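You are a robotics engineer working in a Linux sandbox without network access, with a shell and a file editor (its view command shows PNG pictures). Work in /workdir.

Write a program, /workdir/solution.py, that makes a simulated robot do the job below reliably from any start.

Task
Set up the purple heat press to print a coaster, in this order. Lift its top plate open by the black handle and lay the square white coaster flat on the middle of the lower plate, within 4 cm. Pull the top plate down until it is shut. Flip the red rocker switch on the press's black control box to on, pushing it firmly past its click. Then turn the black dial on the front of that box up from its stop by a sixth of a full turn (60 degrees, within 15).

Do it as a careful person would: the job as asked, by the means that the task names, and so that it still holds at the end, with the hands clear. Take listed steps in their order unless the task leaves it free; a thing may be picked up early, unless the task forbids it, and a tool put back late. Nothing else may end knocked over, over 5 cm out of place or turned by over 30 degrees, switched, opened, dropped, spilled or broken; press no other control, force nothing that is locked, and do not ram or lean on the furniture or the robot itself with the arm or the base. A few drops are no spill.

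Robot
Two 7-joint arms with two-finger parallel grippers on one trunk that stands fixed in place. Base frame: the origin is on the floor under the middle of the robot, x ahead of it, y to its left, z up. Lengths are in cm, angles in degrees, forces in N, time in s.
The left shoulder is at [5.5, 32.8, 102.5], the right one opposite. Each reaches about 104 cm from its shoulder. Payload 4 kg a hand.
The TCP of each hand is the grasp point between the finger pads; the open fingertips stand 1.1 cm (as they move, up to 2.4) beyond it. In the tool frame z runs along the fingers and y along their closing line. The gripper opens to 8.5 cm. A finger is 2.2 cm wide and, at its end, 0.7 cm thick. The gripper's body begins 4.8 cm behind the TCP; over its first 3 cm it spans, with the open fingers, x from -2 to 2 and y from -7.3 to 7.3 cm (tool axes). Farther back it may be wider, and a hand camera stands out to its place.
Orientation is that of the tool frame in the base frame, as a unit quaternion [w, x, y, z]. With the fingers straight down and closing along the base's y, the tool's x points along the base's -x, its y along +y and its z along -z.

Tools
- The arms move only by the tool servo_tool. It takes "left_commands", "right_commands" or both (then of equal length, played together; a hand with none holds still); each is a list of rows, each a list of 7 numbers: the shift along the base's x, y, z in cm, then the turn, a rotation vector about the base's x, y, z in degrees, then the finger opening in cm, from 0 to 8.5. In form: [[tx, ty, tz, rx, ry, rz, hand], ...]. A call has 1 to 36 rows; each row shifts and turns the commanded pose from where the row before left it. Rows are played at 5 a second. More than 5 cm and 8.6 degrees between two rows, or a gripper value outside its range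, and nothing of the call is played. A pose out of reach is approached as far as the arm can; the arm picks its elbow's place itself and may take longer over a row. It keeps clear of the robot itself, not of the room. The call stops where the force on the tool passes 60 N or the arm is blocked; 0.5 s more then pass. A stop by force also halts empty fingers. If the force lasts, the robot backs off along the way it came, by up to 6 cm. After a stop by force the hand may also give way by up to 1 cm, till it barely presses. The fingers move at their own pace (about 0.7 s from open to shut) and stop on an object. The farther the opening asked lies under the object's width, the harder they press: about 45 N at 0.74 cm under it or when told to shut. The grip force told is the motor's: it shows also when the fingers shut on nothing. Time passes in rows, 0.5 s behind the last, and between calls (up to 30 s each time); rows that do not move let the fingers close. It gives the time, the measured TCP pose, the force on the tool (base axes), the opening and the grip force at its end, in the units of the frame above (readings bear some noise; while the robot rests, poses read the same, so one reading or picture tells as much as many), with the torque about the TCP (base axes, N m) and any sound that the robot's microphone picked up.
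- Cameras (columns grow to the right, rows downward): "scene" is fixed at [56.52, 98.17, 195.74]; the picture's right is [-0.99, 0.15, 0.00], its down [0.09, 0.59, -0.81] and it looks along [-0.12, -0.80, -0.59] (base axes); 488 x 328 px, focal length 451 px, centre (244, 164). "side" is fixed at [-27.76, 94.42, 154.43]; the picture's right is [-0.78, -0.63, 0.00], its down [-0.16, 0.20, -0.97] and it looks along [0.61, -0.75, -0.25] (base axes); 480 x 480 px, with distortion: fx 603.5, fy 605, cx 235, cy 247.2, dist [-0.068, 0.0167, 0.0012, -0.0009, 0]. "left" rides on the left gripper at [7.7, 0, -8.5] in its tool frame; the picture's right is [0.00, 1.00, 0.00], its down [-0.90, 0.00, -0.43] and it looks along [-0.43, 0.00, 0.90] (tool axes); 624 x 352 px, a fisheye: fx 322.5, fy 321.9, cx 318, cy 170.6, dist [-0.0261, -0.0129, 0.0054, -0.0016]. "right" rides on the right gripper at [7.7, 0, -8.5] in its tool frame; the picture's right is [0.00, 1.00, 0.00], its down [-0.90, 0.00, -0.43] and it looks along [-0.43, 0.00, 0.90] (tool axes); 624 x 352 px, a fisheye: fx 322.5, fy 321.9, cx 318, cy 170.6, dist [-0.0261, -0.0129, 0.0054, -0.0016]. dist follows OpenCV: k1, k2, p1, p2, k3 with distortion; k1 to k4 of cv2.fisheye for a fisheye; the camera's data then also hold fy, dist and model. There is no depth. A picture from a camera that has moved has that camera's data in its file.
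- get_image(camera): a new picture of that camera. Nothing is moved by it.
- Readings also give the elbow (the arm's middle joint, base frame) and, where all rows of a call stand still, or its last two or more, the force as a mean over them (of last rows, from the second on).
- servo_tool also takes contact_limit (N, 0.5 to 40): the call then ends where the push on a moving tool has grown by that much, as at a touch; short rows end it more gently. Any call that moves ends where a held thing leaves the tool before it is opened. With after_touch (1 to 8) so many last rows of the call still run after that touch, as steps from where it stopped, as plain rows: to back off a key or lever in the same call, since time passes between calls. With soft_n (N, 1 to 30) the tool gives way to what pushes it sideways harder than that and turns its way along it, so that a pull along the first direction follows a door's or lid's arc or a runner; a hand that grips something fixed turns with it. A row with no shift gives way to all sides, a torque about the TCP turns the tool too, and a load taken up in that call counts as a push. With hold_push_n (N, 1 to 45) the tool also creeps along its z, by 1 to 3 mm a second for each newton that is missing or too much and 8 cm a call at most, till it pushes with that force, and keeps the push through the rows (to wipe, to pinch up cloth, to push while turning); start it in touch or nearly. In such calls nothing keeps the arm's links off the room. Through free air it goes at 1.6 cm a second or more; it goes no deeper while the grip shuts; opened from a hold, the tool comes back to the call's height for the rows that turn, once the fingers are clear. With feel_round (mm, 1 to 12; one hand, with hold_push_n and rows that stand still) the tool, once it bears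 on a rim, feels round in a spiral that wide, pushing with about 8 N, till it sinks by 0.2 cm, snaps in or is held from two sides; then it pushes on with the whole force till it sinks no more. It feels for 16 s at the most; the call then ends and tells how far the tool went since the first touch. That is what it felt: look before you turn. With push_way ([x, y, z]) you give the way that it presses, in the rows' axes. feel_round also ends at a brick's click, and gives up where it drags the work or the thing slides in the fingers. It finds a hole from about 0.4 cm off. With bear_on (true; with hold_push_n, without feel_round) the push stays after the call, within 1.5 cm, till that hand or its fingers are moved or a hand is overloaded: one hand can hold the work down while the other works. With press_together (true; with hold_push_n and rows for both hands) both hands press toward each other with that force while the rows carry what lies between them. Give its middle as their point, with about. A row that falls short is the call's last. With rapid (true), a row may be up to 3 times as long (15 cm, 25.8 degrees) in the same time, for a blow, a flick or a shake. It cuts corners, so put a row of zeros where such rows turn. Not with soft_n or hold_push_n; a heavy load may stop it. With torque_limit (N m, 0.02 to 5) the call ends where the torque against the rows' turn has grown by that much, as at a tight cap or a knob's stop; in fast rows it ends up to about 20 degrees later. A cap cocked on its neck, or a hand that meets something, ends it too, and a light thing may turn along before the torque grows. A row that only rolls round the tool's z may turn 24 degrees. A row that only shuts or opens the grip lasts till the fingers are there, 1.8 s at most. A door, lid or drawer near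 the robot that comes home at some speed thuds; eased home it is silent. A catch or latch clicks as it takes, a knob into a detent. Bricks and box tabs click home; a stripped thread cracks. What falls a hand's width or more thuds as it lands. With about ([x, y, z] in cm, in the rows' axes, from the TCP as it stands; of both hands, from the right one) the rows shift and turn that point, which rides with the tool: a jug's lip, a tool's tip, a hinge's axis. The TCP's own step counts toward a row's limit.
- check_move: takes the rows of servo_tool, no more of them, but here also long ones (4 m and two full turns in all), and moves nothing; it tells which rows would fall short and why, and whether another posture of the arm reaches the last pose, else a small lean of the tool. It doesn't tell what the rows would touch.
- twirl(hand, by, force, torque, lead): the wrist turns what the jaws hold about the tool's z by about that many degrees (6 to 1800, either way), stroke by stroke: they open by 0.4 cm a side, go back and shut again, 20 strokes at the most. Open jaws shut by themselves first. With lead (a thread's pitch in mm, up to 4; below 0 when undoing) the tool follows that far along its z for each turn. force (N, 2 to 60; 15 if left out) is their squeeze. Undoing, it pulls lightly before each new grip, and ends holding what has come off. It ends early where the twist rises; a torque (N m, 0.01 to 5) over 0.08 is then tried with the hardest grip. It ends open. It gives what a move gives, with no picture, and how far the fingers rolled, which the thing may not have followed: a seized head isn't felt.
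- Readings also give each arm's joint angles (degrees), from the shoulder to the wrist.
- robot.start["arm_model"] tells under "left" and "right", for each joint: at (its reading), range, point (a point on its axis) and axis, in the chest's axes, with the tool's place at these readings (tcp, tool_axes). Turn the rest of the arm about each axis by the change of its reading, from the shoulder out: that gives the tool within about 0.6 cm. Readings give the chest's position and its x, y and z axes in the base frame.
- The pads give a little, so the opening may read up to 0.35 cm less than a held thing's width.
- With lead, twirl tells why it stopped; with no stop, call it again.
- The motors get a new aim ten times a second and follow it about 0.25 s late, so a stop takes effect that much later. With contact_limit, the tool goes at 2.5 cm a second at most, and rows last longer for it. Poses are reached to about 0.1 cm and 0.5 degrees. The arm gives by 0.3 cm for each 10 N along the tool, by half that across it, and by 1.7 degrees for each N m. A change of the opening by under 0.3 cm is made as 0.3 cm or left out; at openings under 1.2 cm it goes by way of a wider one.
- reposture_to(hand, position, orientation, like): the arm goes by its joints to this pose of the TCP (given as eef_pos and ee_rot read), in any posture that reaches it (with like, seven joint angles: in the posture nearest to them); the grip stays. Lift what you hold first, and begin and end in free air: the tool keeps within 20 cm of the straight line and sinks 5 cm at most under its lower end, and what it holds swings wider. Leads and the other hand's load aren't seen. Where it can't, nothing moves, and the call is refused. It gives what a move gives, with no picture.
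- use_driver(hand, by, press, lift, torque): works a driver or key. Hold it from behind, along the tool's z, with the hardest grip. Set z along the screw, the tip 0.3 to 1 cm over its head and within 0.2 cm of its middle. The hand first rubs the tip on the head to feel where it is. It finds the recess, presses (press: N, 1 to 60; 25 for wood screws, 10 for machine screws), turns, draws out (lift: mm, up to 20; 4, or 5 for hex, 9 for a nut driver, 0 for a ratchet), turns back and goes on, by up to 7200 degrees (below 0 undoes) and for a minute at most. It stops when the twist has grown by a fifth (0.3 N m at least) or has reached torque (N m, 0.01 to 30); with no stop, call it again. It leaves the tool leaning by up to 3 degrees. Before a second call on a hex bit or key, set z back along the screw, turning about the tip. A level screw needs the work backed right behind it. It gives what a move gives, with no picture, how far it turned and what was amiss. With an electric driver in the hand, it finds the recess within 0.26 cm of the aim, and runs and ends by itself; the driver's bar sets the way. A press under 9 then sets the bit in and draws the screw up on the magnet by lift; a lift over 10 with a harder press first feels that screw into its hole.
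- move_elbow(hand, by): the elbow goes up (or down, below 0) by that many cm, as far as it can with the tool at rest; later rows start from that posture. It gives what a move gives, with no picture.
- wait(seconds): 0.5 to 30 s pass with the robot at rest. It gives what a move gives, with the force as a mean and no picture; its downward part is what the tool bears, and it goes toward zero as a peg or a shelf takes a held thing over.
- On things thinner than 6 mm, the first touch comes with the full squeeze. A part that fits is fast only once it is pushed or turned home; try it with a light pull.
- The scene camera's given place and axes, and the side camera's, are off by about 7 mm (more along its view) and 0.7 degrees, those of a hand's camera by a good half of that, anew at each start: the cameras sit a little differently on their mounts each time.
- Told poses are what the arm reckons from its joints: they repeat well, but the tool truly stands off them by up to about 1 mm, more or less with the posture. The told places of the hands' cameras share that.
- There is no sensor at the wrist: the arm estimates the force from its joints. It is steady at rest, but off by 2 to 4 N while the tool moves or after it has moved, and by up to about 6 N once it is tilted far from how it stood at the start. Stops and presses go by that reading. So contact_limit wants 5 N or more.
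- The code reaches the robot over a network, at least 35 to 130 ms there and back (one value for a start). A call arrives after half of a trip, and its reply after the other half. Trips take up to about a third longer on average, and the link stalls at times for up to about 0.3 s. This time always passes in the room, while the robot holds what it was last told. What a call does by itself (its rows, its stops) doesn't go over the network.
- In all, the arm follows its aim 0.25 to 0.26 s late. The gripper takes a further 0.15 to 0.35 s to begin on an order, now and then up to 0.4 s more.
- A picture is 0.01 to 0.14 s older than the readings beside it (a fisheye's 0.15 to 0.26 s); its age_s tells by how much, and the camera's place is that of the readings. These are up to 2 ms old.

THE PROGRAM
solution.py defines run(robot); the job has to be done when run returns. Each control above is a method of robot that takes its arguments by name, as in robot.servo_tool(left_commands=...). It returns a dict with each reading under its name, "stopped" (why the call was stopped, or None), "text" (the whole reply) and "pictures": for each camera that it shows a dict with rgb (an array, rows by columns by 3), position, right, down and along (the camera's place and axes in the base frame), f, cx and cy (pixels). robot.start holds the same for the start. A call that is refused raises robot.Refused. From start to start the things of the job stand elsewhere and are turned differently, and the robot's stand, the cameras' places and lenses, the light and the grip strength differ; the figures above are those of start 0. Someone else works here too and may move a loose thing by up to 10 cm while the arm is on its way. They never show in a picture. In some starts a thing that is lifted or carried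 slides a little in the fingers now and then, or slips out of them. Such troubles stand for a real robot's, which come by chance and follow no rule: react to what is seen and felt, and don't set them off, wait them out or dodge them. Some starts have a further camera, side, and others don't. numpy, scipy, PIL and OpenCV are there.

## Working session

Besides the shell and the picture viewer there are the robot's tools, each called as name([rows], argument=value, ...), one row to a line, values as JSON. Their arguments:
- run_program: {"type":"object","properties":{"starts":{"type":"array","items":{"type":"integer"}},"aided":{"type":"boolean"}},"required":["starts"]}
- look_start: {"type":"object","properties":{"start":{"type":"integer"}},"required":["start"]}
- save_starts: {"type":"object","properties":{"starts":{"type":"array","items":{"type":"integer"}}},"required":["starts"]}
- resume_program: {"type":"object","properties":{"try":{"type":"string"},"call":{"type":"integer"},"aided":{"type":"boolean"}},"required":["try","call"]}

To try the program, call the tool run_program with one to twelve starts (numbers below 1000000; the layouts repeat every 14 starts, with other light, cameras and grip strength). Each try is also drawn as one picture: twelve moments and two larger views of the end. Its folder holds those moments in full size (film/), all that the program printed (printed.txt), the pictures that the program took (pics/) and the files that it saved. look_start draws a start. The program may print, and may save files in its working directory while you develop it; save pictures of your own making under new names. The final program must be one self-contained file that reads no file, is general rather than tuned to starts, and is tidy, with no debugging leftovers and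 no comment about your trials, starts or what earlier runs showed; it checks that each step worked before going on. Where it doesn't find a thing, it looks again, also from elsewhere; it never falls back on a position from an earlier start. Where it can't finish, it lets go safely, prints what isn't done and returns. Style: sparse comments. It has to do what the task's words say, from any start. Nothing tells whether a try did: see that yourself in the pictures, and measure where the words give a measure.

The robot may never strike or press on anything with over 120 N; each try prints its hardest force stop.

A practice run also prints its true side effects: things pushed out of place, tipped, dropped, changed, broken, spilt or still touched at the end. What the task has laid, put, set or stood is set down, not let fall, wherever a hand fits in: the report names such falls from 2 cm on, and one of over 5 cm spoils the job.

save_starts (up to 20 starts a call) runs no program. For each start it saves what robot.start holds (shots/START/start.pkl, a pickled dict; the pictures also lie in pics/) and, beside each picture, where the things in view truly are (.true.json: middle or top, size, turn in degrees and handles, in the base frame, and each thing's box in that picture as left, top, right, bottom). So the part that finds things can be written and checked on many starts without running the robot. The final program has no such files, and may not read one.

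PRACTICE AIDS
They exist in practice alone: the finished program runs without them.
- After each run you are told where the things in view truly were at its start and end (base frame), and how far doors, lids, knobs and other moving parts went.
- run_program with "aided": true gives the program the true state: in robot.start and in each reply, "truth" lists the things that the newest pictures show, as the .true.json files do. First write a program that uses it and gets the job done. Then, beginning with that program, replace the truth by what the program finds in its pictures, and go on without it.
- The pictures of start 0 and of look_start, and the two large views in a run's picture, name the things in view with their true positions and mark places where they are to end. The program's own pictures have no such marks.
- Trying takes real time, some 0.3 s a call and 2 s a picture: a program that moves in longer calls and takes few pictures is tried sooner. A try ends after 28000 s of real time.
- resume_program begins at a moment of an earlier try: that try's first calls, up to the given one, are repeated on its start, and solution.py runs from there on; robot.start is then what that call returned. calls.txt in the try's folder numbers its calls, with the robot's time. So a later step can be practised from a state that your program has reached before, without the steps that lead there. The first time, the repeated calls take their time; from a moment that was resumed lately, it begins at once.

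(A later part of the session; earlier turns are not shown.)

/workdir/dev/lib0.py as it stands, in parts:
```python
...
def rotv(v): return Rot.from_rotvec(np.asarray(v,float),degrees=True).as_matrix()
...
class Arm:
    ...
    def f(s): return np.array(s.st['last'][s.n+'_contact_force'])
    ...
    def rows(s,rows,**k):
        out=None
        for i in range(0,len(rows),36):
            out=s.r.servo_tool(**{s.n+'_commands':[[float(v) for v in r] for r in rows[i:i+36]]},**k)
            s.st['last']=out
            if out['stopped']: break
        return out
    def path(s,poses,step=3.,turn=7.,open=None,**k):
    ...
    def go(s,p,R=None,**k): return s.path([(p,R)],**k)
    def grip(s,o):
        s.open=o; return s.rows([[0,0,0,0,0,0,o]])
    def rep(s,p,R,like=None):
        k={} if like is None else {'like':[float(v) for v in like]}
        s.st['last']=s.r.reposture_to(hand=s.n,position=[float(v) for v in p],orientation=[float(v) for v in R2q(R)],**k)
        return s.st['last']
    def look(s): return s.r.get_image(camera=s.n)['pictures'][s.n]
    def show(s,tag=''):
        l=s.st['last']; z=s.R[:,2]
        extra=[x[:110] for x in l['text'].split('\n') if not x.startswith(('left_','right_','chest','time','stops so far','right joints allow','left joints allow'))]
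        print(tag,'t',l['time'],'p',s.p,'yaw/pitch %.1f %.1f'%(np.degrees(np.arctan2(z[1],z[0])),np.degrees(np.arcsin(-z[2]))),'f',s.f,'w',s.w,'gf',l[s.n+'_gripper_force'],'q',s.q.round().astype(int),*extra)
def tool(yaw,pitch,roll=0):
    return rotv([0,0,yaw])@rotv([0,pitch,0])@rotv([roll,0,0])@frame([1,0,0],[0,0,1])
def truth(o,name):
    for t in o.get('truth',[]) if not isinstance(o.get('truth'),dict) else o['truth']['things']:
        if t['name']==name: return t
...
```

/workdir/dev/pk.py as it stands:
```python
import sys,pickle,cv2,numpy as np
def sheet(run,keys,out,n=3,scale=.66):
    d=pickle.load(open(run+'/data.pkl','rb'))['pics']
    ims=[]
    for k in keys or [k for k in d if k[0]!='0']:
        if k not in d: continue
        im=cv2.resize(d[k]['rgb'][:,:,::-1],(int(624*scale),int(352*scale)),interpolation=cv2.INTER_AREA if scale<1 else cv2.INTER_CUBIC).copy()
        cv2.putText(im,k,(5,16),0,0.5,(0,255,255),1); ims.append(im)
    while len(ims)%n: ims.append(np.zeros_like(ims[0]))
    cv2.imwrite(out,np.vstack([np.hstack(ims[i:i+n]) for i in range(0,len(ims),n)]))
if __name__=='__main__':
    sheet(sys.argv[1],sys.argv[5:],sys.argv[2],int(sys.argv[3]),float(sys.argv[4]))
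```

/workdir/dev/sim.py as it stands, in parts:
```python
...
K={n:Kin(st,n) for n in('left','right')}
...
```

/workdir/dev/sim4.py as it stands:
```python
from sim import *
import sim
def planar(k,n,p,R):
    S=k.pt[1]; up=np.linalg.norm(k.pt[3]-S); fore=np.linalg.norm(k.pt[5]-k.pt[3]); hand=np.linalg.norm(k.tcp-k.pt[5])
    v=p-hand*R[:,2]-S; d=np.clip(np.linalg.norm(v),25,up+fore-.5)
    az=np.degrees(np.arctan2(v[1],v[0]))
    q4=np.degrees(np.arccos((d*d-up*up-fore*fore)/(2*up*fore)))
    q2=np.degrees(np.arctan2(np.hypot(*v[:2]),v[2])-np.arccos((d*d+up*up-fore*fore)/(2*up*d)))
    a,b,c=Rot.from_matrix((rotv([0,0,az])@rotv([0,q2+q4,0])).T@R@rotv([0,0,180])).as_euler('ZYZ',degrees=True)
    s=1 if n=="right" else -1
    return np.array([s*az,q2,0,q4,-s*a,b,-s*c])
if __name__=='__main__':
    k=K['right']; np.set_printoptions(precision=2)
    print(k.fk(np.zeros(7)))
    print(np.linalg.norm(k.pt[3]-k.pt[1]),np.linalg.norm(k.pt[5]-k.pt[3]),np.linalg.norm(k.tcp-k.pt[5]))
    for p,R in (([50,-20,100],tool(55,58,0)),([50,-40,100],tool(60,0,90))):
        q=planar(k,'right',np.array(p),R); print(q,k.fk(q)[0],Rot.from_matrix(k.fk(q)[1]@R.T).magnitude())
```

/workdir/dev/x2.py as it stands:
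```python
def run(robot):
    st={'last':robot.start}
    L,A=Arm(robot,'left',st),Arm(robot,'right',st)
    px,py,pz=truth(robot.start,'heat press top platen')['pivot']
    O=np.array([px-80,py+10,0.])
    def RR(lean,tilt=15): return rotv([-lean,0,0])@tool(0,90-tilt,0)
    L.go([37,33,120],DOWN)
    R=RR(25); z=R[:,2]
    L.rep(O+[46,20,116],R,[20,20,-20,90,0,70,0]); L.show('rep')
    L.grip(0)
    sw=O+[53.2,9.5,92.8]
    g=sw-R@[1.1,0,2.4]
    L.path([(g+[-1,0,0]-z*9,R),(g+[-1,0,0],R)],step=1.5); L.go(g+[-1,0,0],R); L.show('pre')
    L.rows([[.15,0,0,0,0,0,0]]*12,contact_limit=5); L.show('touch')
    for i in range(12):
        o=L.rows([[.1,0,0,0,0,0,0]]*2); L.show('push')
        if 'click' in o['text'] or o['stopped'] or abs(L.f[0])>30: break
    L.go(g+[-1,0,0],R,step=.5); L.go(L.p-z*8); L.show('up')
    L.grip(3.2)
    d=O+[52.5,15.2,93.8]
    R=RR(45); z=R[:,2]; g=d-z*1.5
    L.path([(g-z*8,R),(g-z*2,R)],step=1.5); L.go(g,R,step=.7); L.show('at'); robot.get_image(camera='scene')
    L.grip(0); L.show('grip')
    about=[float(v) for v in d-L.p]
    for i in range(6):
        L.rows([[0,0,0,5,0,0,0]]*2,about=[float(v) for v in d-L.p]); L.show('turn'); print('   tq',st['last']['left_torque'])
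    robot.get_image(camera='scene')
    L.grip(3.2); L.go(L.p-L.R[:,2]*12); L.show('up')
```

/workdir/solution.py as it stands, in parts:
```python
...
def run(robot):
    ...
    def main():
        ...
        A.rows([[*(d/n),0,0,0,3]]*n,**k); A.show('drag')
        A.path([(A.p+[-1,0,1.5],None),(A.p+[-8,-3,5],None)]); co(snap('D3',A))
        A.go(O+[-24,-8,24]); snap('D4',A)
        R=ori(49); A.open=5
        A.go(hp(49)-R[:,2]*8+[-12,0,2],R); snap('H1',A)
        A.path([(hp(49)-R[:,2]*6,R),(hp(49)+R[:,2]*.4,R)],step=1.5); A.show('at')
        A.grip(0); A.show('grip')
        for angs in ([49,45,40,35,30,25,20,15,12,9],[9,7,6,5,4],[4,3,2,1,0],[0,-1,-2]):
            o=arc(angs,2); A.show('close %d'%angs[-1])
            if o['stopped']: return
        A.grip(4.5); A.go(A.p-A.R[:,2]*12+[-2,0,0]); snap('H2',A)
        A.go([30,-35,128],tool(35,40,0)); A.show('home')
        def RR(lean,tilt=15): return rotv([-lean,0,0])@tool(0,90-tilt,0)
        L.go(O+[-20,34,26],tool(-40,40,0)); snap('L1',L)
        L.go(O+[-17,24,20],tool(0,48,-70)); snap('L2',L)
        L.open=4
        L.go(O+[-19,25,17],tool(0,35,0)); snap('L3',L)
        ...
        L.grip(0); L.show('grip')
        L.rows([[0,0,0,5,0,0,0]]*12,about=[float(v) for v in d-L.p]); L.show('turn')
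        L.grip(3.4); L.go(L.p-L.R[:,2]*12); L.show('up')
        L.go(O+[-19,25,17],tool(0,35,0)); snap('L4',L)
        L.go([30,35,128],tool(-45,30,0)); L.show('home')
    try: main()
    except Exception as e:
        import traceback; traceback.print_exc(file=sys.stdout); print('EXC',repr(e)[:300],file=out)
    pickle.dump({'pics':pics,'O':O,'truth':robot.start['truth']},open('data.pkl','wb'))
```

View /workdir/view/a.png

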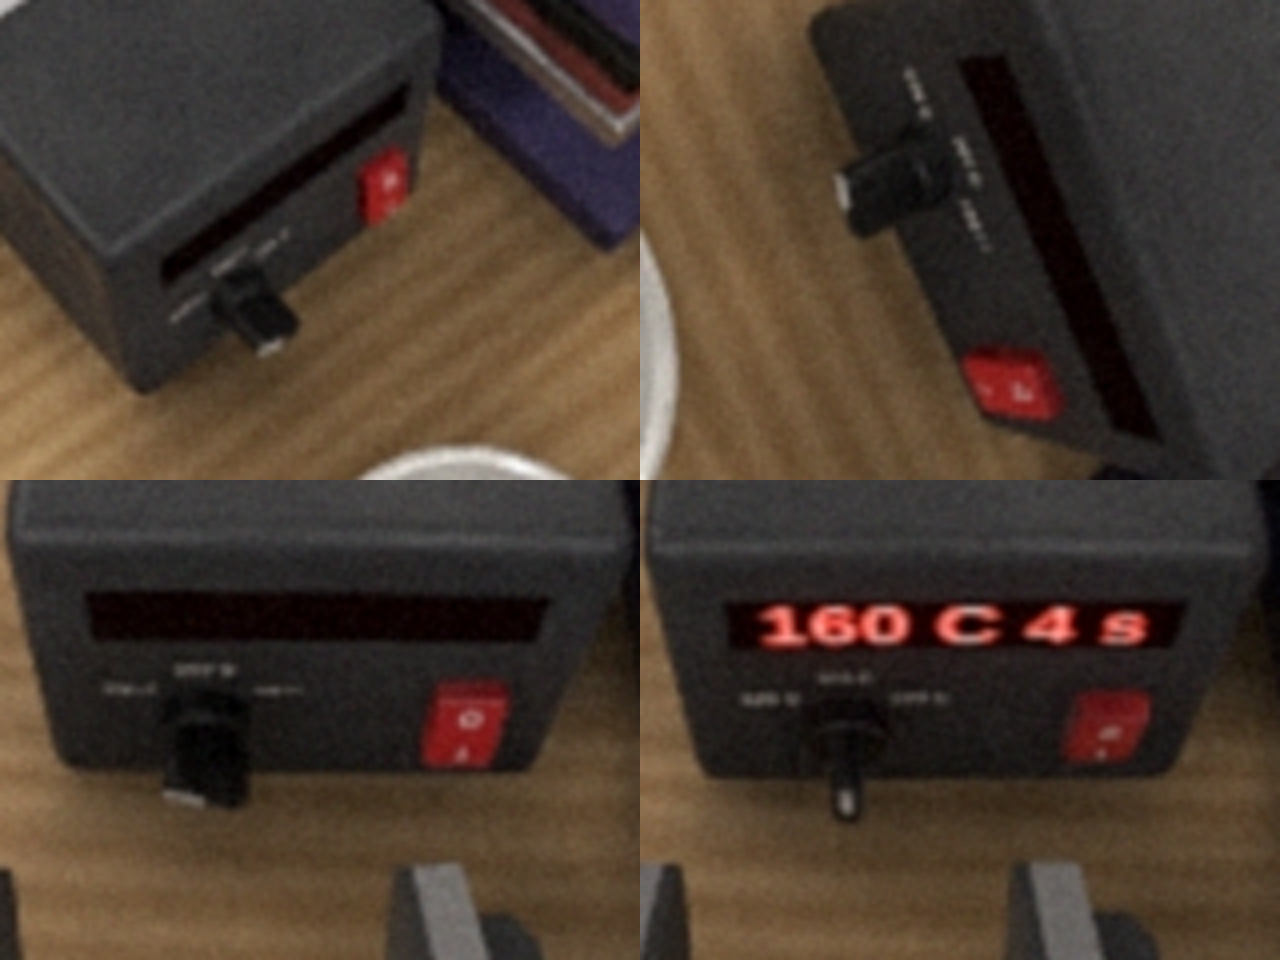

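```bash
cd /workdir; tail -14 runs/011_start3/calls.txt | cut -c1-150; cat > dev/x5.py <<'E'

def run(robot):
    st={'last':robot.start}; np.set_printoptions(precision=2,suppress=True)
    L=Arm(robot,'left',st); O=np.array([72,-5,90.])
    def RR(lean,tilt=12): return rotv([-lean,0,0])@tool(0,90-tilt,0)
    L.grip(3.4)
    d=O+[-10.3,25.2,3.8]
    R=RR(45); z=R[:,2]; g=d-z*1.3
    L.path([(g-z*10,R),(g-z*2,R)],step=1.5); L.go(g,R,step=.7); L.show('at')
    L.grip(0); L.show('grip'); print(st['last']['left_torque'])
    for i in range(3):
        L.rows([[0,0,0,5,0,0,0]]*3,about=[float(v) for v in d-L.p]); L.show('turn'); print(st['last']['left_torque'])
    L.grip(3.4); L.go(L.p-L.R[:,2]*12); L.show('up')
    q=[8,-3,0,122,-33,22,42]
    L.rep(O+[-17,27,17],tool(-30,45,0),q); L.show('rep'); L.look()
E
cat dev/lib0.py dev/x5.py > solution.py; cd dev; python3 -c "
from sim4 import *
print(planar(K['left'],'left',np.array([55,22,107.]),tool(-30,45,0)))"
```

```text
79 141.7 s servo_tool
80 142.6 s servo_tool
81 143.4 s servo_tool
82 145.6 s servo_tool
83 146.9 s servo_tool
84 149.9 s servo_tool
85 151.1 s servo_tool
86 152.3 s servo_tool
87 155.3 s servo_tool
88 156.5 s servo_tool
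89 158.1 s servo_tool
90 160.7 s servo_tool
91 160.7 s get_image
92 163.8 s servo_tool
[ -0.   3.   0. 117. -49.  28.  68.]
```

```bash
cd /workdir; sed -i 's/q=\[8,-3,0,122,-33,22,42\]/q=[0,3,0,117,-49,28,68]/' dev/x5.py; cat dev/lib0.py dev/x5.py > solution.py
```

```text
(no output)
```

resume_program(try="011_start3", call=82)

```text
start 3: the program ran to its end; ended at 164 s after 11 calls; force stops 0; side effects: none; picture: runs/012_start3/film.png
truly, at the start (base frame, cm): heat press top platen middle [73.4, -5.0, 102.4], turned to -0.0 degrees (shut 0.0, open 50.0); coaster blank middle [49.6, -24.1, 90.2], turned 162.0 degrees; heat press power switch middle [63.7, 14.5, 93.8], turned to -7.0 degrees (shut -7.0, open 7.0); heat press heat dial middle [63.0, 20.2, 93.8], turned to -0.0 degrees (shut 0.0, open 120.0); mug blank middle [52.0, 21.2, 94.8], turned -90.0 degrees; mug press jaw middle [66.9, 56.3, 97.0], turned to 80.0 degrees (shut 0.0, open 80.0)
truly, at the end (base frame, cm): heat press top platen middle [73.4, -5.0, 102.5], turned to 0.2 degrees (shut 0.0, open 50.0); coaster blank middle [70.3, -12.4, 99.4], turned 161.0 degrees; heat press power switch middle [63.7, 14.5, 93.8], turned to 7.0 degrees (shut -7.0, open 7.0); heat press heat dial middle [63.0, 20.2, 93.8], turned to 59.9 degrees (shut 0.0, open 120.0); mug blank middle [52.0, 21.2, 94.8], turned -90.0 degrees; mug press jaw middle [66.9, 56.3, 97.0], turned to 80.0 degrees (shut 0.0, open 80.0); press bench middle drawer middle [61.8, 50.0, 75.3], slid to 0.0 (shut 0.0, open 37.4); vinyl roll middle [55.5, 17.5, 62.6], turned -91.0 degrees
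truly, parts that move: heat press top platen turns from 0 (shut) to 50 (open) degrees: -0 at the start, -0 to 48.9 on the way, 0.2 at the end; heat press power switch turns from -7 (shut) to 7 (open) degrees: -7 at the start, -7 to 7 on the way, 7 at the end; heat press heat dial turns from 0 (shut) to 120 (open) degrees: -0 at the start, -0 to 59.9 on the way, 59.9 at the end; mug press jaw turns from 0 (shut) to 80 (open) degrees: 80 at the start, 80 to 80 on the way, 80 at the end; mug press heat dial turns from 0 (shut) to 120 (open) degrees: -0 at the start, -0 to -0 on the way, -0 at the end; press bench middle drawer slides from 0 (shut) to 374 (open) mm: 0 at the start, 0 to 0 on the way, 0 at the end
at t 151.1 p [61.38 21.08 94.7 ] yaw/pitch -73.3 43.6 f [0.6 1.1 0.5] w 3.41 gf 0.0 q [-23  39 -20  91 -44  53  32]
grip t 152.5 p [61.39 21.12 94.74] yaw/pitch -73.4 44.1 f [0.3 1.4 0.7] w 0.77 gf 23.9 q [-23  39 -20  91 -44  53  31]
[-0.2, 0.06, -0.17]
turn t 153.6 p [61.37 20.86 94.99] yaw/pitch -66.6 58.1 f [0.6 0.3 0.8] w 0.77 gf 23.6 q [-11  33 -11  90 -31  50  17]
[-0.02, 0.07, -0.16]
turn t 154.8 p [61.39 20.55 95.15] yaw/pitch -49.8 70.9 f [-1.5  2.2  0.4] w 0.77 gf 23.4 q [  4  30  -2  87 -16  50   2]
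[0.04, -0.07, -0.16]
turn t 156.0 p [61.41 20.21 95.2 ] yaw/pitch 2.2 77.8 f [-2.3  2.9  2.2] w 0.77 gf 23.3 q [ 19  31   7  83   0  54 -13] heard: click
[-0.24, -0.17, 0.13]
up t 158.9 p [ 58.83  20.03 106.9 ] yaw/pitch 1.6 77.9 f [ 0.3  0.2 -0.1] w 3.43 gf 0.0 q [ 20  24   7  73   0  71 -14]
rep t 163.7 p [ 55.03  22.04 106.97] yaw/pitch -30.5 45.3 f [0.4 1.6 0. ] w 3.43 gf 0.1 q [ -4   4  -3 116 -48  28  67]
```

```bash
cd /workdir
cat > dev/x6.py <<'E'

def planar(n,p,R):
    s=1 if n=='right' else -1
    S=np.array([6,-33*s,102.5]); up,fore,hand=42.08,31.44,30.95
    v=p-hand*R[:,2]-S; d=np.clip(np.linalg.norm(v),25,up+fore-.5)
    az=np.degrees(np.arctan2(v[1],v[0]))
    q4=np.degrees(np.arccos((d*d-up*up-fore*fore)/(2*up*fore)))
    q2=np.degrees(np.arctan2(np.hypot(*v[:2]),v[2])-np.arccos((d*d+up*up-fore*fore)/(2*up*d)))
    a,b,c=Rot.from_matrix((rotv([0,0,az])@rotv([0,q2+q4,0])).T@R@rotv([0,0,180])).as_euler('ZYZ',degrees=True)
    return np.array([s*az,q2,0,q4,-s*a,b,-s*c])
def run(robot):
    import sys
    out=sys.stdout
    sys.stdout=open('log.txt','w',buffering=1); np.set_printoptions(precision=2,suppress=True)
    st={'last':robot.start}
    L,A=Arm(robot,'left',st),Arm(robot,'right',st)
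    px,py,pz=truth(robot.start,'heat press top platen')['pivot']
    O=np.array([px-18,py,90.])
    pics={'0'+k:v for k,v in robot.start['pictures'].items()}
    def tr(a,p,R):
        p=np.array(p,float); q=planar(a.n,p,R); a.rep(p,R,q)
        if np.abs(a.q-q).max()>15: print('   posture off',q.round(),a.q)
    def snap(n,a):
        a.show(n); o=robot.get_image(camera=a.n); p=o['pictures'][a.n]
        p['tcp']=a.p; p['R']=a.R; p['w']=a.w; p['side']=a.n; p['truth']=o['truth']; pics[n]=p
        return o
    def co(o):
        t=truth(o,'coaster blank'); print('   coaster',t and (t['centre'],t['yaw'],t['tilt'])); return t and np.array(t['centre'])
    def hp(ang):
        a=np.radians(17.82+ang); return np.array([px-29.41*np.cos(a),py,pz+29.41*np.sin(a)])
    sh=np.array([5.5,-32.8,102.5])
    def ori(ang):
        for pitch in np.arange(78-.6*ang,20,-1.):
            R=tool(0,pitch,0)@rotv([8,0,0])@rotv([0,0,90])
            if np.linalg.norm(hp(ang)-31*R[:,2]-sh)<70: break
        return R
    def arc(angs,n):
        rows=[]
        for a,b in zip(angs,angs[1:]):
            d=hp(b)-hp(a); w=Rot.from_matrix(ori(max(b,8))@ori(max(a,8)).T).as_rotvec(degrees=True)
            rows+=[[*(d/n),*(w/n),0]]*n
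        return A.rows(rows)
    def main():
        L.go(L.p+[-2,0,15]); A.go(A.p+[-2,0,15])
        tr(L,[38,33,128],tool(-42,24,0)); snap('LO',L)
        tr(A,[38,-35,128],tool(35,24,0)); snap('RO',A)
        tr(A,O+[-22,-22,32],tool(40,36,0)); snap('R1',A)
        R=ori(8); A.grip(5.5)
        tr(A,hp(0)-R[:,2]*14+[-3,0,0],R); snap('R2',A)
        A.go(hp(0)-R[:,2]*5,R)
        A.go(hp(0)+R[:,2]*.5,R,step=1.5); A.show('at')
        A.grip(0); A.show('grip')
        for angs in ([0,1,2,3],[3,4,5],[5,6,7],[7,8,9],[9,12,15,20],[20,25,30,35,40,45,48,50]):
            o=arc(angs,2); A.show('open %d'%angs[-1])
            if o['stopped']: return
        A.grip(4.5); A.path([(A.p-A.R[:,2]*6,None),(A.p-A.R[:,2]*6+[-12,-3,0],None)],open=3); A.show('away')
        tr(A,O+[-28,-12,28],tool(45,45,0)); c=co(snap('R3',A))
        if c is None: c=np.array(truth(robot.start,'coaster blank')['centre'])
        R=tool(60,62,0); z=R[:,2]
        def tip(c,R): return np.array([c[0],c[1],c[2]+.25])-R@[-1.1,0,2.3]
        tr(A,tip(c,R)+[-3,-5,15],R); c=co(snap('C1',A))
        A.go(tip(c,R)+[-1.5,-3,5],R); c2=co(snap('C2',A))
        if c2 is not None and np.linalg.norm(c2-c)>.5: print('MOVED',c,c2,file=out); c=c2
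        A.go(tip(c,R)+[0,0,1.5],R)
        A.go(tip(c,R)+[0,0,-1],R,step=.25,contact_limit=6); A.show('touch'); print('   dz',A.p-tip(c,R))
        k=dict(hold_push_n=8,push_way=[0,0,-1])
        A.rows([[0,0,0,0,0,0,3]]*3,**k); A.show('push')
        goal=O+[-20.5,-26.5,.25]; mid=np.array([goal[0],min(c[1],max(c[1]-2,goal[1]+3)),c[2]]); near=goal+[0,3,0]
        for a,b in ((c,mid),(mid,near)):
            d=b-a; d[2]=0; n=int(np.linalg.norm(d)/1.5)+1
            A.rows([[*(d/n),0,0,0,3]]*n,**k); A.show('drag')
        c=co(snap('C3',A)); d=goal-c; d[2]=0
        A.rows([[*(d/4),0,0,0,3]]*4,**k); A.show('drag')
        A.path([(A.p+[0,0,2],None),(A.p+[-2,-4,10],None)]); c=co(snap('C4',A))
        R=tool(65,0,90); z=R[:,2]; edge=O[1]-28
        t=np.array([c[0],c[1],90.25]); t-=z*((t[1]-(edge-1.))/z[1]); g=t-z*2.4
        tr(A,g-z*7+[0,0,8],R); A.show('turned')
        A.go(g-z*6,R); snap('P1',A)
        A.go(g,R,step=1,contact_limit=10); A.show('in')
        A.grip(0); A.show('pinch')
        off=c-A.p
        lay=O+[-3,-15+(c[1]-edge)+.2,9.45]-off
        A.path([(g+[0,0,2.5],R),(g+[0,2.5,4],R),(g+[2,3,12],R),(lay+[0,0,2.5],R)],step=2); A.show('over'); co(snap('P2',A))
        A.go(lay+[0,0,-.6],R,step=.25,contact_limit=5); A.show('laid'); print('   dz',A.p-lay)
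        A.grip(3); A.path([(A.p-z*6.5,R),(A.p-z*6.5+[-2,0,7],R)]); A.show('back')
        R=tool(55,40,0); z=R[:,2]
        c=lay+off
        tr(A,tip(c,R)+[-6,-7,9],R); c=co(snap('D1',A))
        t=tip(c+[0,1.5,0],R)
        A.go(t+[0,0,1.5],R)
        A.go(t+[0,0,-1],R,step=.25,contact_limit=6); A.show('touch'); print('   dz',A.p-t)
        A.rows([[0,0,0,0,0,0,3]]*3,**k); A.show('push')
        d=O-c; d[2]=0; n=int(np.linalg.norm(d)/1.3)+1
        A.rows([[*(d/n),0,0,0,3]]*n,**k); A.show('drag')
        A.path([(A.p+[-1,0,1.5],None),(A.p+[-7,-8,7],None)]); co(snap('D3',A))
        A.go(O+[-20,-10,22],open=5)
        R=ori(49)
        tr(A,hp(49)-R[:,2]*8+[-12,0,2],R); snap('H1',A)
        A.path([(hp(49)-R[:,2]*6,R),(hp(49)+R[:,2]*.4,R)],step=1.5); A.show('at')
        A.grip(0); A.show('grip')
        for angs in ([49,45,40,35,30,25,20,15,12,9],[9,7,6,5,4],[4,3,2,1,0],[0,-1,-2]):
            o=arc(angs,2); A.show('close %d'%angs[-1])
            if o['stopped']: return
        A.grip(4.5); A.go(A.p-A.R[:,2]*12+[-2,0,0]); snap('H2',A)
        tr(A,[38,-35,128],tool(35,24,0)); A.show('home')
        def RR(lean,tilt=15): return rotv([-lean,0,0])@tool(0,90-tilt,0)
        tr(L,O+[-20,34,26],tool(-40,42,0)); snap('L1',L)
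        tr(L,O+[-16,22,20],tool(0,55,-70)); snap('L2',L)
        L.grip(0)
        tr(L,O+[-18,28,17],tool(-25,42,0)); snap('L3',L)
        R=RR(25); z=R[:,2]
        sw=O+[-8.8,19.5,2.8]; g=sw-R@[1.1,0,2.4]+[-1,0,0]
        L.path([(g-z*12,R),(g,R)],step=2); L.show('pre')
        L.rows([[.15,0,0,0,0,0,0]]*12,contact_limit=5); L.show('touch')
        for i in range(12):
            if 'click' in st['last']['text']: break
            o=L.rows([[.1,0,0,0,0,0,0]]*2); L.show('push')
            if o['stopped'] or abs(L.f[0])>35: break
        L.rows([[.1,0,0,0,0,0,0]]*1); L.show('firm')
        L.path([(g,R),(g-z*12,R)],step=1.5); L.show('up')
        L.go(O+[-18,28,17],tool(-25,42,0),open=3.4); snap('L4',L)
        d=O+[-10.3,25.2,3.8]
        R=RR(45,12); z=R[:,2]; g=d-z*1.3
        L.path([(g-z*10+[0,-2,3],R),(g-z*2,R)],step=1.5); L.go(g,R,step=.7); L.show('at')
        L.grip(0); L.show('grip')
        L.rows([[0,0,0,5,0,0,0]]*9,about=[float(v) for v in d-L.p]); L.show('turn')
        L.grip(3.4); L.go(L.p-L.R[:,2]*12); L.show('up')
        L.go(O+[-18,28,17],tool(-25,42,0)); snap('L5',L)
        tr(L,[38,33,128],tool(-42,24,0)); L.show('home')
    try: main()
    except Exception as e:
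        import traceback; traceback.print_exc(file=sys.stdout); print('EXC',repr(e)[:300],file=out)
    pickle.dump({'pics':pics,'O':O,'truth':robot.start['truth']},open('data.pkl','wb'))
E
cat dev/lib0.py dev/x6.py > solution.py
```

```text
(no output)
```

run_program(starts=[8,10,12,16], aided=true)

```text
start 8: the program ran to its end; ended at 81 s after 35 calls; force stops 0; side effects: none; picture: runs/013_start8/film.png
truly, at the start (base frame, cm): heat press top platen middle [58.4, -10.0, 102.4], turned to -0.0 degrees (shut 0.0, open 50.0); coaster blank middle [37.2, 12.4, 90.2], turned 140.0 degrees; heat press power switch middle [48.7, 9.5, 93.8], turned to -7.0 degrees (shut -7.0, open 7.0); heat press heat dial middle [48.0, 15.2, 93.8], turned to -0.0 degrees (shut 0.0, open 120.0); mug blank middle [37.0, 36.5, 94.8], turned -90.0 degrees; mug press jaw middle [51.9, 51.3, 97.0], turned to 80.0 degrees (shut 0.0, open 80.0); mug press heat dial middle [51.0, 60.2, 93.8], turned to -0.0 degrees (shut 0.0, open 120.0); press bench middle drawer middle [46.8, 45.0, 75.3], slid to 0.0 (shut 0.0, open 37.4); press cloth middle [39.0, 70.0, 90.3], its own corners [[45.6, 63.4, 90.1], [45.7, 64.0, 90.3], [45.3, 63.9, 90.4], [44.9, 63.5, 90.6]], 27% lying open
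truly, at the end (base frame, cm): heat press top platen middle [64.1, -10.0, 115.0], turned to 49.1 degrees (shut 0.0, open 50.0); coaster blank middle [42.1, 20.2, 90.2], turned 139.0 degrees; heat press lower platen top [57.0, -10.0, 99.2], turned -90.0 degrees; heat press power switch middle [48.7, 9.5, 93.8], turned to -7.0 degrees (shut -7.0, open 7.0); heat press heat dial middle [48.0, 15.2, 93.8], turned to -0.0 degrees (shut 0.0, open 120.0); mug blank middle [37.0, 36.5, 94.8], turned -90.0 degrees; mug press jaw middle [51.9, 51.3, 97.0], turned to 80.0 degrees (shut 0.0, open 80.0)
truly, parts that move: heat press top platen turns from 0 (shut) to 50 (open) degrees: -0 at the start, -0 to 49.1 on the way, 49.1 at the end; heat press power switch turns from -7 (shut) to 7 (open) degrees: -7 at the start, -7 to -7 on the way, -7 at the end; heat press heat dial turns from 0 (shut) to 120 (open) degrees: -0 at the start, -0 to -0 on the way, -0 at the end; mug press jaw turns from 0 (shut) to 80 (open) degrees: 80 at the start, 80 to 80 on the way, 80 at the end; mug press heat dial turns from 0 (shut) to 120 (open) degrees: -0 at the start, -0 to -0 on the way, -0 at the end; press bench middle drawer slides from 0 (shut) to 374 (open) mm: 0 at the start, 0 to 0 on the way, 0 at the end
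EXC Refused('row 1 steps farther than a row can; nothing moved')

start 10: the program ran to its end; ended at 217 s after 90 calls; force stops 0; side effects: none; picture: runs/013_start10/film.png
truly, at the start (base frame, cm): heat press top platen middle [63.4, -15.0, 102.4], turned to -0.0 degrees (shut 0.0, open 50.0); coaster blank middle [43.1, -27.8, 90.2], turned -174.0 degrees; heat press power switch middle [53.7, 4.5, 93.8], turned to -7.0 degrees (shut -7.0, open 7.0); heat press heat dial middle [53.0, 10.2, 93.8], turned to -0.0 degrees (shut 0.0, open 120.0); mug press jaw middle [56.9, 46.3, 97.0], turned to 80.0 degrees (shut 0.0, open 80.0); mug press heat dial middle [56.0, 55.2, 93.8], turned to -0.0 degrees (shut 0.0, open 120.0); mug blank middle [42.0, 1.6, 94.8], turned -90.0 degrees; press cloth middle [44.0, 65.0, 90.3], its own corners [[50.6, 58.4, 90.1], [50.7, 59.0, 90.3], [50.3, 58.9, 90.4], [49.9, 58.5, 90.6]], 27% lying open; press bench middle drawer middle [51.8, 40.0, 75.3], slid to 0.0 (shut 0.0, open 37.4)
truly, at the end (base frame, cm): heat press top platen middle [63.4, -15.0, 102.5], turned to 0.2 degrees (shut 0.0, open 50.0); coaster blank middle [62.0, -15.1, 99.4], turned -174.0 degrees; heat press power switch middle [53.7, 4.5, 93.8], turned to 7.0 degrees (shut -7.0, open 7.0); heat press heat dial middle [53.0, 10.2, 93.8], turned to 59.8 degrees (shut 0.0, open 120.0); mug press jaw middle [56.9, 46.3, 97.0], turned to 80.0 degrees (shut 0.0, open 80.0)
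truly, parts that move: heat press top platen turns from 0 (shut) to 50 (open) degrees: -0 at the start, -0 to 49.1 on the way, 0.2 at the end; heat press power switch turns from -7 (shut) to 7 (open) degrees: -7 at the start, -7 to 7 on the way, 7 at the end; heat press heat dial turns from 0 (shut) to 120 (open) degrees: -0 at the start, -0 to 59.8 on the way, 59.8 at the end; mug press jaw turns from 0 (shut) to 80 (open) degrees: 80 at the start, 80 to 80 on the way, 80 at the end; mug press heat dial turns from 0 (shut) to 120 (open) degrees: -0 at the start, -0 to -0 on the way, -0 at the end; press bench middle drawer slides from 0 (shut) to 374 (open) mm: 0 at the start, 0 to 0 on the way, 0 at the end

start 12: the program ran to its end; ended at 215 s after 90 calls; force stops 0; side effects: none; picture: runs/013_start12/film.png
truly, at the start (base frame, cm): heat press top platen middle [58.4, -10.0, 102.4], turned to -0.0 degrees (shut 0.0, open 50.0); coaster blank middle [34.8, -15.9, 90.2], turned 173.0 degrees; heat press power switch middle [48.7, 9.5, 93.8], turned to -7.0 degrees (shut -7.0, open 7.0); heat press heat dial middle [48.0, 15.2, 93.8], turned to -0.0 degrees (shut 0.0, open 120.0); mug blank middle [37.0, 37.0, 94.8], turned -90.0 degrees; mug press jaw middle [51.9, 51.3, 97.0], turned to 80.0 degrees (shut 0.0, open 80.0); mug press heat dial middle [51.0, 60.2, 93.8], turned to -0.0 degrees (shut 0.0, open 120.0); press bench middle drawer middle [46.8, 45.0, 75.3], slid to 0.0 (shut 0.0, open 37.4); press cloth middle [39.0, 70.0, 90.3], its own corners [[45.6, 63.4, 90.1], [45.7, 64.0, 90.3], [45.3, 63.9, 90.4], [44.9, 63.5, 90.6]], 27% lying open
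truly, at the end (base frame, cm): heat press top platen middle [58.4, -10.0, 102.5], turned to 0.3 degrees (shut 0.0, open 50.0); coaster blank middle [57.0, -10.1, 99.4], turned 169.0 degrees; heat press power switch middle [48.7, 9.5, 93.8], turned to 7.0 degrees (shut -7.0, open 7.0); heat press heat dial middle [48.0, 15.2, 93.8], turned to 59.3 degrees (shut 0.0, open 120.0); mug blank middle [37.0, 37.0, 94.8], turned -90.0 degrees; mug press jaw middle [51.9, 51.3, 97.0], turned to 80.0 degrees (shut 0.0, open 80.0)
truly, parts that move: heat press top platen turns from 0 (shut) to 50 (open) degrees: -0 at the start, -0 to 49.2 on the way, 0.3 at the end; heat press power switch turns from -7 (shut) to 7 (open) degrees: -7 at the start, -7 to 7 on the way, 7 at the end; heat press heat dial turns from 0 (shut) to 120 (open) degrees: -0 at the start, -0 to 59.3 on the way, 59.3 at the end; mug press jaw turns from 0 (shut) to 80 (open) degrees: 80 at the start, 80 to 80 on the way, 80 at the end; mug press heat dial turns from 0 (shut) to 120 (open) degrees: -0 at the start, -0 to -0 on the way, -0 at the end; press bench middle drawer slides from 0 (shut) to 374 (open) mm: 0 at the start, 0 to 0 on the way, 0 at the end

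start 16: the program ran to its end; ended at 233 s after 92 calls; force stops 0; side effects: none; picture: runs/013_start16/film.png
truly, at the start (base frame, cm): heat press top platen middle [78.4, -10.0, 102.4], turned to -0.0 degrees (shut 0.0, open 50.0); coaster blank middle [56.1, 3.3, 90.2], turned 55.0 degrees; heat press power switch middle [68.7, 9.5, 93.8], turned to -7.0 degrees (shut -7.0, open 7.0); heat press heat dial middle [68.0, 15.2, 93.8], turned to -0.0 degrees (shut 0.0, open 120.0); mug blank middle [57.0, 36.7, 94.8], turned -90.0 degrees; mug press jaw middle [71.9, 51.3, 97.0], turned to 80.0 degrees (shut 0.0, open 80.0); mug press power switch middle [71.7, 54.5, 93.8], turned to -7.0 degrees (shut -7.0, open 7.0)
truly, at the end (base frame, cm): heat press top platen middle [78.4, -10.0, 102.5], turned to 0.3 degrees (shut 0.0, open 50.0); coaster blank middle [76.9, -10.3, 99.4], turned 57.0 degrees; heat press power switch middle [68.7, 9.5, 93.8], turned to 7.0 degrees (shut -7.0, open 7.0); heat press heat dial middle [68.0, 15.2, 93.8], turned to 59.4 degrees (shut 0.0, open 120.0); mug blank middle [57.0, 36.7, 94.8], turned -90.0 degrees
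truly, parts that move: heat press top platen turns from 0 (shut) to 50 (open) degrees: -0 at the start, -0 to 48.5 on the way, 0.3 at the end; heat press power switch turns from -7 (shut) to 7 (open) degrees: -7 at the start, -7 to 7 on the way, 7 at the end; heat press heat dial turns from 0 (shut) to 120 (open) degrees: -0 at the start, -0 to 60 on the way, 59.4 at the end; mug press jaw turns from 0 (shut) to 80 (open) degrees: 80 at the start, 80 to 80 on the way, 80 at the end; mug press power switch turns from -7 (shut) to 7 (open) degrees: -7 at the start, -7 to -7 on the way, -7 at the end; mug press heat dial turns from 0 (shut) to 120 (open) degrees: -0 at the start, -0 to -0 on the way, -0 at the end; press bench middle drawer slides from 0 (shut) to 374 (open) mm: 0 at the start, 0 to 0 on the way, 0 at the end
```

```bash
cd /workdir; cut -c1-175 runs/013_start8/log.txt | sed -n '1,40p' | grep -v Trace; grep -h -E "posture|out of reach|blocked|open [57]|push t|firm" runs/013_start1[026]/log.txt | cut -c1-150; python3 dev/pk.py runs/013_start8 view/a.png 3 .66 RO R3 C1 C2 C3 LO
```

```text
LO t 12.4 p [ 38.01  33.04 127.99] yaw/pitch -42.0 23.9 f [-0.6  0.7 -0.5] w 8.51 gf 0.1 q [-55 -13   4 109 -64  97  99]
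RO t 17.5 p [ 38.   -34.97 128.05] yaw/pitch 34.8 24.2 f [ 2.1  2.4 -0.6] w 8.51 gf 0.1 q [-67 -15  -2 110 -66  97  99]
R1 t 18.9 p [ 35.03 -31.97 121.99] yaw/pitch 40.2 35.9 f [3.  1.6 0.6] w 8.51 gf 0.1 q [-53 -18   2 113 -53  92  97]
R2 t 32.0 p [ 40.   -11.9  124.79] yaw/pitch 26.2 71.6 f [ 1.   1.2 -1.7] w 5.52 gf 0.1 q [  20    1  -14   72    3   89 -122]
at t 34.8 p [ 47.11  -9.93 111.06] yaw/pitch 25.0 71.6 f [ 0.2  1.3 -0.1] w 5.52 gf 0.1 q [  20    9  -13   88    4   65 -122]
grip t 36.8 p [ 47.1   -9.95 111.1 ] yaw/pitch 26.2 71.2 f [ 0.6  2.6 -0.4] w 2.13 gf 41.8 q [  19    9  -13   88    4   65 -122]
open 3 t 38.5 p [ 47.1   -9.96 111.11] yaw/pitch 26.3 71.8 f [ -8.4   2.6 -22.3] w 2.13 gf 41.6 q [  19    9  -13   88    4   66 -122]
open 5 t 39.9 p [ 47.33  -9.98 111.82] yaw/pitch 27.7 73.1 f [-10.5   0.4 -26.9] w 2.13 gf 42.2 q [  19   10  -13   85    4   68 -121]
open 7 t 41.3 p [ 48.05  -9.97 113.8 ] yaw/pitch 26.3 72.5 f [ -6.8   0.5 -11. ] w 2.13 gf 41.7 q [  19   10  -12   81    4   72 -121]
open 9 t 42.6 p [ 48.52  -9.97 114.92] yaw/pitch 26.1 72.1 f [-5.1  0.  -9. ] w 2.13 gf 41.7 q [  19   11  -12   79    4   73 -120]
open 20 t 44.4 p [ 51.3   -9.96 120.02] yaw/pitch 19.7 65.7 f [-11.3  -3.1  -4.5] w 2.16 gf 41.9 q [  20   10  -12   72    7   74 -120]
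open 50 t 47.7 p [ 63.56  -9.97 129.35] yaw/pitch 11.5 48.1 f [-7.5 -0.3 -3.1] w 2.16 gf 42.0 q [  21   17   -9   56   15   68 -117]
away t 51.8 p [ 47.96 -13.75 133.8 ] yaw/pitch 12.2 46.9 f [ 2.6  1.2 -0.9] w 3.0 gf 0.0 q [  22   -4  -10   72   14   72 -120]
R3 t 62.5 p [ 29.   -22.02 118.02] yaw/pitch 45.4 45.2 f [ 2.2  1.9 -1.4] w 3.0 gf 0.0 q [-29 -32   1 119 -43  82  77]
   coaster ([37.2, 12.4, 90.2], 140.0, 0)
C1 t 66.8 p [ 34.12   7.35 107.94] yaw/pitch 59.9 62.4 f [ 0.7  0.3 -1. ] w 3.0 gf 0.0 q [ 51   6  -2 100  -4  46   9]
   coaster ([37.2, 12.4, 90.2], 140.0, 0)
C2 t 68.2 p [35.66  9.29 97.97] yaw/pitch 60.3 61.8 f [1.3 0.5 0.4] w 3.0 gf 0.0 q [ 50  16  -4 109  -5  28  11]
   coaster ([37.2, 12.5, 90.2], 139.0, 0)
touch t 72.0 p [37.15 12.28 92.62] yaw/pitch 60.3 61.9 f [ 0.7  2.  -0.5] w 3.0 gf 0.1 q [ 51  24  -4 108  -4  20  10] stopped in row 11 (right hand): the force on the tool ch
   dz [ 0.   -0.03 -0.38]
push t 73.2 p [37.16 12.3  92.61] yaw/pitch 60.3 61.6 f [-1.6 -1.4  8.5] w 3.0 gf 0.3 q [ 51  24  -4 108  -4  20  10]
drag t 74.1 p [36.6  10.71 92.62] yaw/pitch 60.3 60.9 f [3.6 6.6 4.3] w 3.0 gf 0.5 q [ 49  22  -5 112  -5  17  12]
drag t 80.7 p [ 36.5  -33.29  92.6 ] yaw/pitch 60.5 61.7 f [ 3.6 10.1  7.6] w 3.0 gf 0.2 q [-64  13 -40 130 -31  42 109]
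C3 t 80.7 p [ 36.5  -33.29  92.6 ] yaw/pitch 60.5 61.7 f [ 3.6 10.1  7.6] w 3.0 gf 0.2 q [-64  13 -40 130 -31  42 109]
   coaster ([42.1, 20.2, 90.2], 139.0, 0)
  File "solution.py", line 199, in run
    try: main()
         ~~~~^^
  File "solution.py", line 142, in main
    A.rows([[*(d/4),0,0,0,3]]*4,**k); A.show('drag')
    ~~~~~~^^^^^^^^^^^^^^^^^^^^^^^^^^
  File "solution.py", line 37, in rows
    out=s.r.servo_tool(**{s.n+'_commands':[[float(v) for v in r] for r in rows[i:i+36]]},**k)
           ~~~~~~~~~~~~^^
open 5 t 48.2 p [ 52.39 -14.88 111.64] yaw/pitch 27.5 73.1 f [-14.6   0.  -24.6] w 2.11 gf 36.8 q [  20   13    0   81   -2   69 -108]
open 7 t 49.5 p [ 53.08 -14.89 113.6 ] yaw/pitch 26.1 72.6 f [ -7.    1.  -11.1] w 2.11 gf 36.9 q [  20   14    0   77   -2   72 -108]
open 50 t 56.0 p [ 68.69 -14.9  129.17] yaw/pitch 12.0 48.2 f [-6.1  2.2 -2.8] w 2.11 gf 36.1 q [  20   21    3   50    2   68 -105]
push t 78.2 p [ 43.07 -27.94  93.07] yaw/pitch 60.0 61.7 f [-1.5  0.5  7.6] w 3.0 gf 0.1 q [-21  13  -7 124 -40  42 104]
push t 111.9 p [ 58.27 -27.67 102.02] yaw/pitch 55.1 39.6 f [-1.8 -0.5  9.3] w 3.0 gf 0.6 q [-26  23  -7 105 -61  54 114]
   posture off [  27.    1.    0.   59.   10.   79. -112.] [   6.5    1.8  -21.2   57.9   10.9   79.6 -112.4]
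firm t 188.0 p [51.7   5.29 94.63] yaw/pitch -57.4 61.4 f [-6.  -1.1 -1.5] w 0.0 gf 29.2 q [ 36  23  19 107 -44  36  10]
open 5 t 39.9 p [ 47.27  -9.9  111.66] yaw/pitch 26.9 73.1 f [-14.7  -1.  -25. ] w 2.11 gf 27.3 q [  22   10  -10   85    3   68 -121]
open 7 t 41.4 p [ 48.01  -9.9  113.69] yaw/pitch 25.8 72.5 f [-10.5   0.   -9.1] w 2.11 gf 27.7 q [  22   10  -10   81    3   71 -120]
open 50 t 48.2 p [ 63.72  -9.9  129.11] yaw/pitch 11.9 48.1 f [-8.7 -0.3 -1.7] w 2.11 gf 27.8 q [  23   17   -6   56   13   67 -116]
push t 71.3 p [ 34.88 -15.98  93.06] yaw/pitch 60.2 61.9 f [-4.6 -0.4  7.9] w 3.03 gf 0.5 q [  4   3  -7 137 -47  28  88]
push t 107.0 p [ 53.38 -21.33 102.04] yaw/pitch 55.1 39.9 f [-5.4  0.3  7.8] w 3.0 gf 0.0 q [-21  16  -9 116 -66  48 115]
   posture off [  41.   -1.    0.   60.   19.   83. -124.] [  23.8   -0.2  -17.3   59.8   19.2   82.7 -123.8]
firm t 185.9 p [46.64 10.39 94.67] yaw/pitch -57.3 61.1 f [ 0.4 -1.2 -1. ] w 0.0 gf 22.6 q [ 27  15  12 118 -44  32  15]
open 5 t 57.7 p [ 67.29 -10.   111.39] yaw/pitch 23.8 70.8 f [-18.1  -2.5 -20.2] w 2.11 gf 43.2 q [  20   35    1   49   -2   77 -108]
open 7 t 59.1 p [ 67.67  -9.98 112.56] yaw/pitch 24.3 71.0 f [-18.3  -4.7 -19.1] w 2.11 gf 43.1 q [  20   36    1   44   -2   81 -108]
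open 50 t 65.8 p [ 83.85  -9.99 128.81] yaw/pitch 9.5 30.9 f [-4.1 -1.9 -1.7] w 2.35 gf 39.4 q [  22   36    6   40    6   46 -106]
push t 88.5 p [56.12  3.17 93.08] yaw/pitch 60.0 61.8 f [-0.4 -0.2  7.3] w 2.95 gf 0.3 q [ 26  33  -4  91 -22  33  47]
push t 126.9 p [ 73.39 -22.82 102.04] yaw/pitch 54.9 39.6 f [0.7 1.  7.4] w 3.0 gf 0.5 q [-13  39  -6  77 -54  53  95]
push t 206.7 p [66.53 10.34 94.65] yaw/pitch -57.5 61.8 f [-5.6  0.3  1.4] w 0.0 gf 34.4 q [ 18  38  12  79 -37  50   8]
push t 207.8 p [66.75 10.35 94.6 ] yaw/pitch -57.7 61.9 f [-6.8 -1.4  2.5] w 0.0 gf 35.0 q [ 18  38  12  79 -37  50   8] heard: click
firm t 208.6 p [66.75 10.35 94.6 ] yaw/pitch -57.7 61.9 f [-8.7 -0.8  2.7] w 0.0 gf 34.7 q [ 18  38  12  79 -37  50   8]
```

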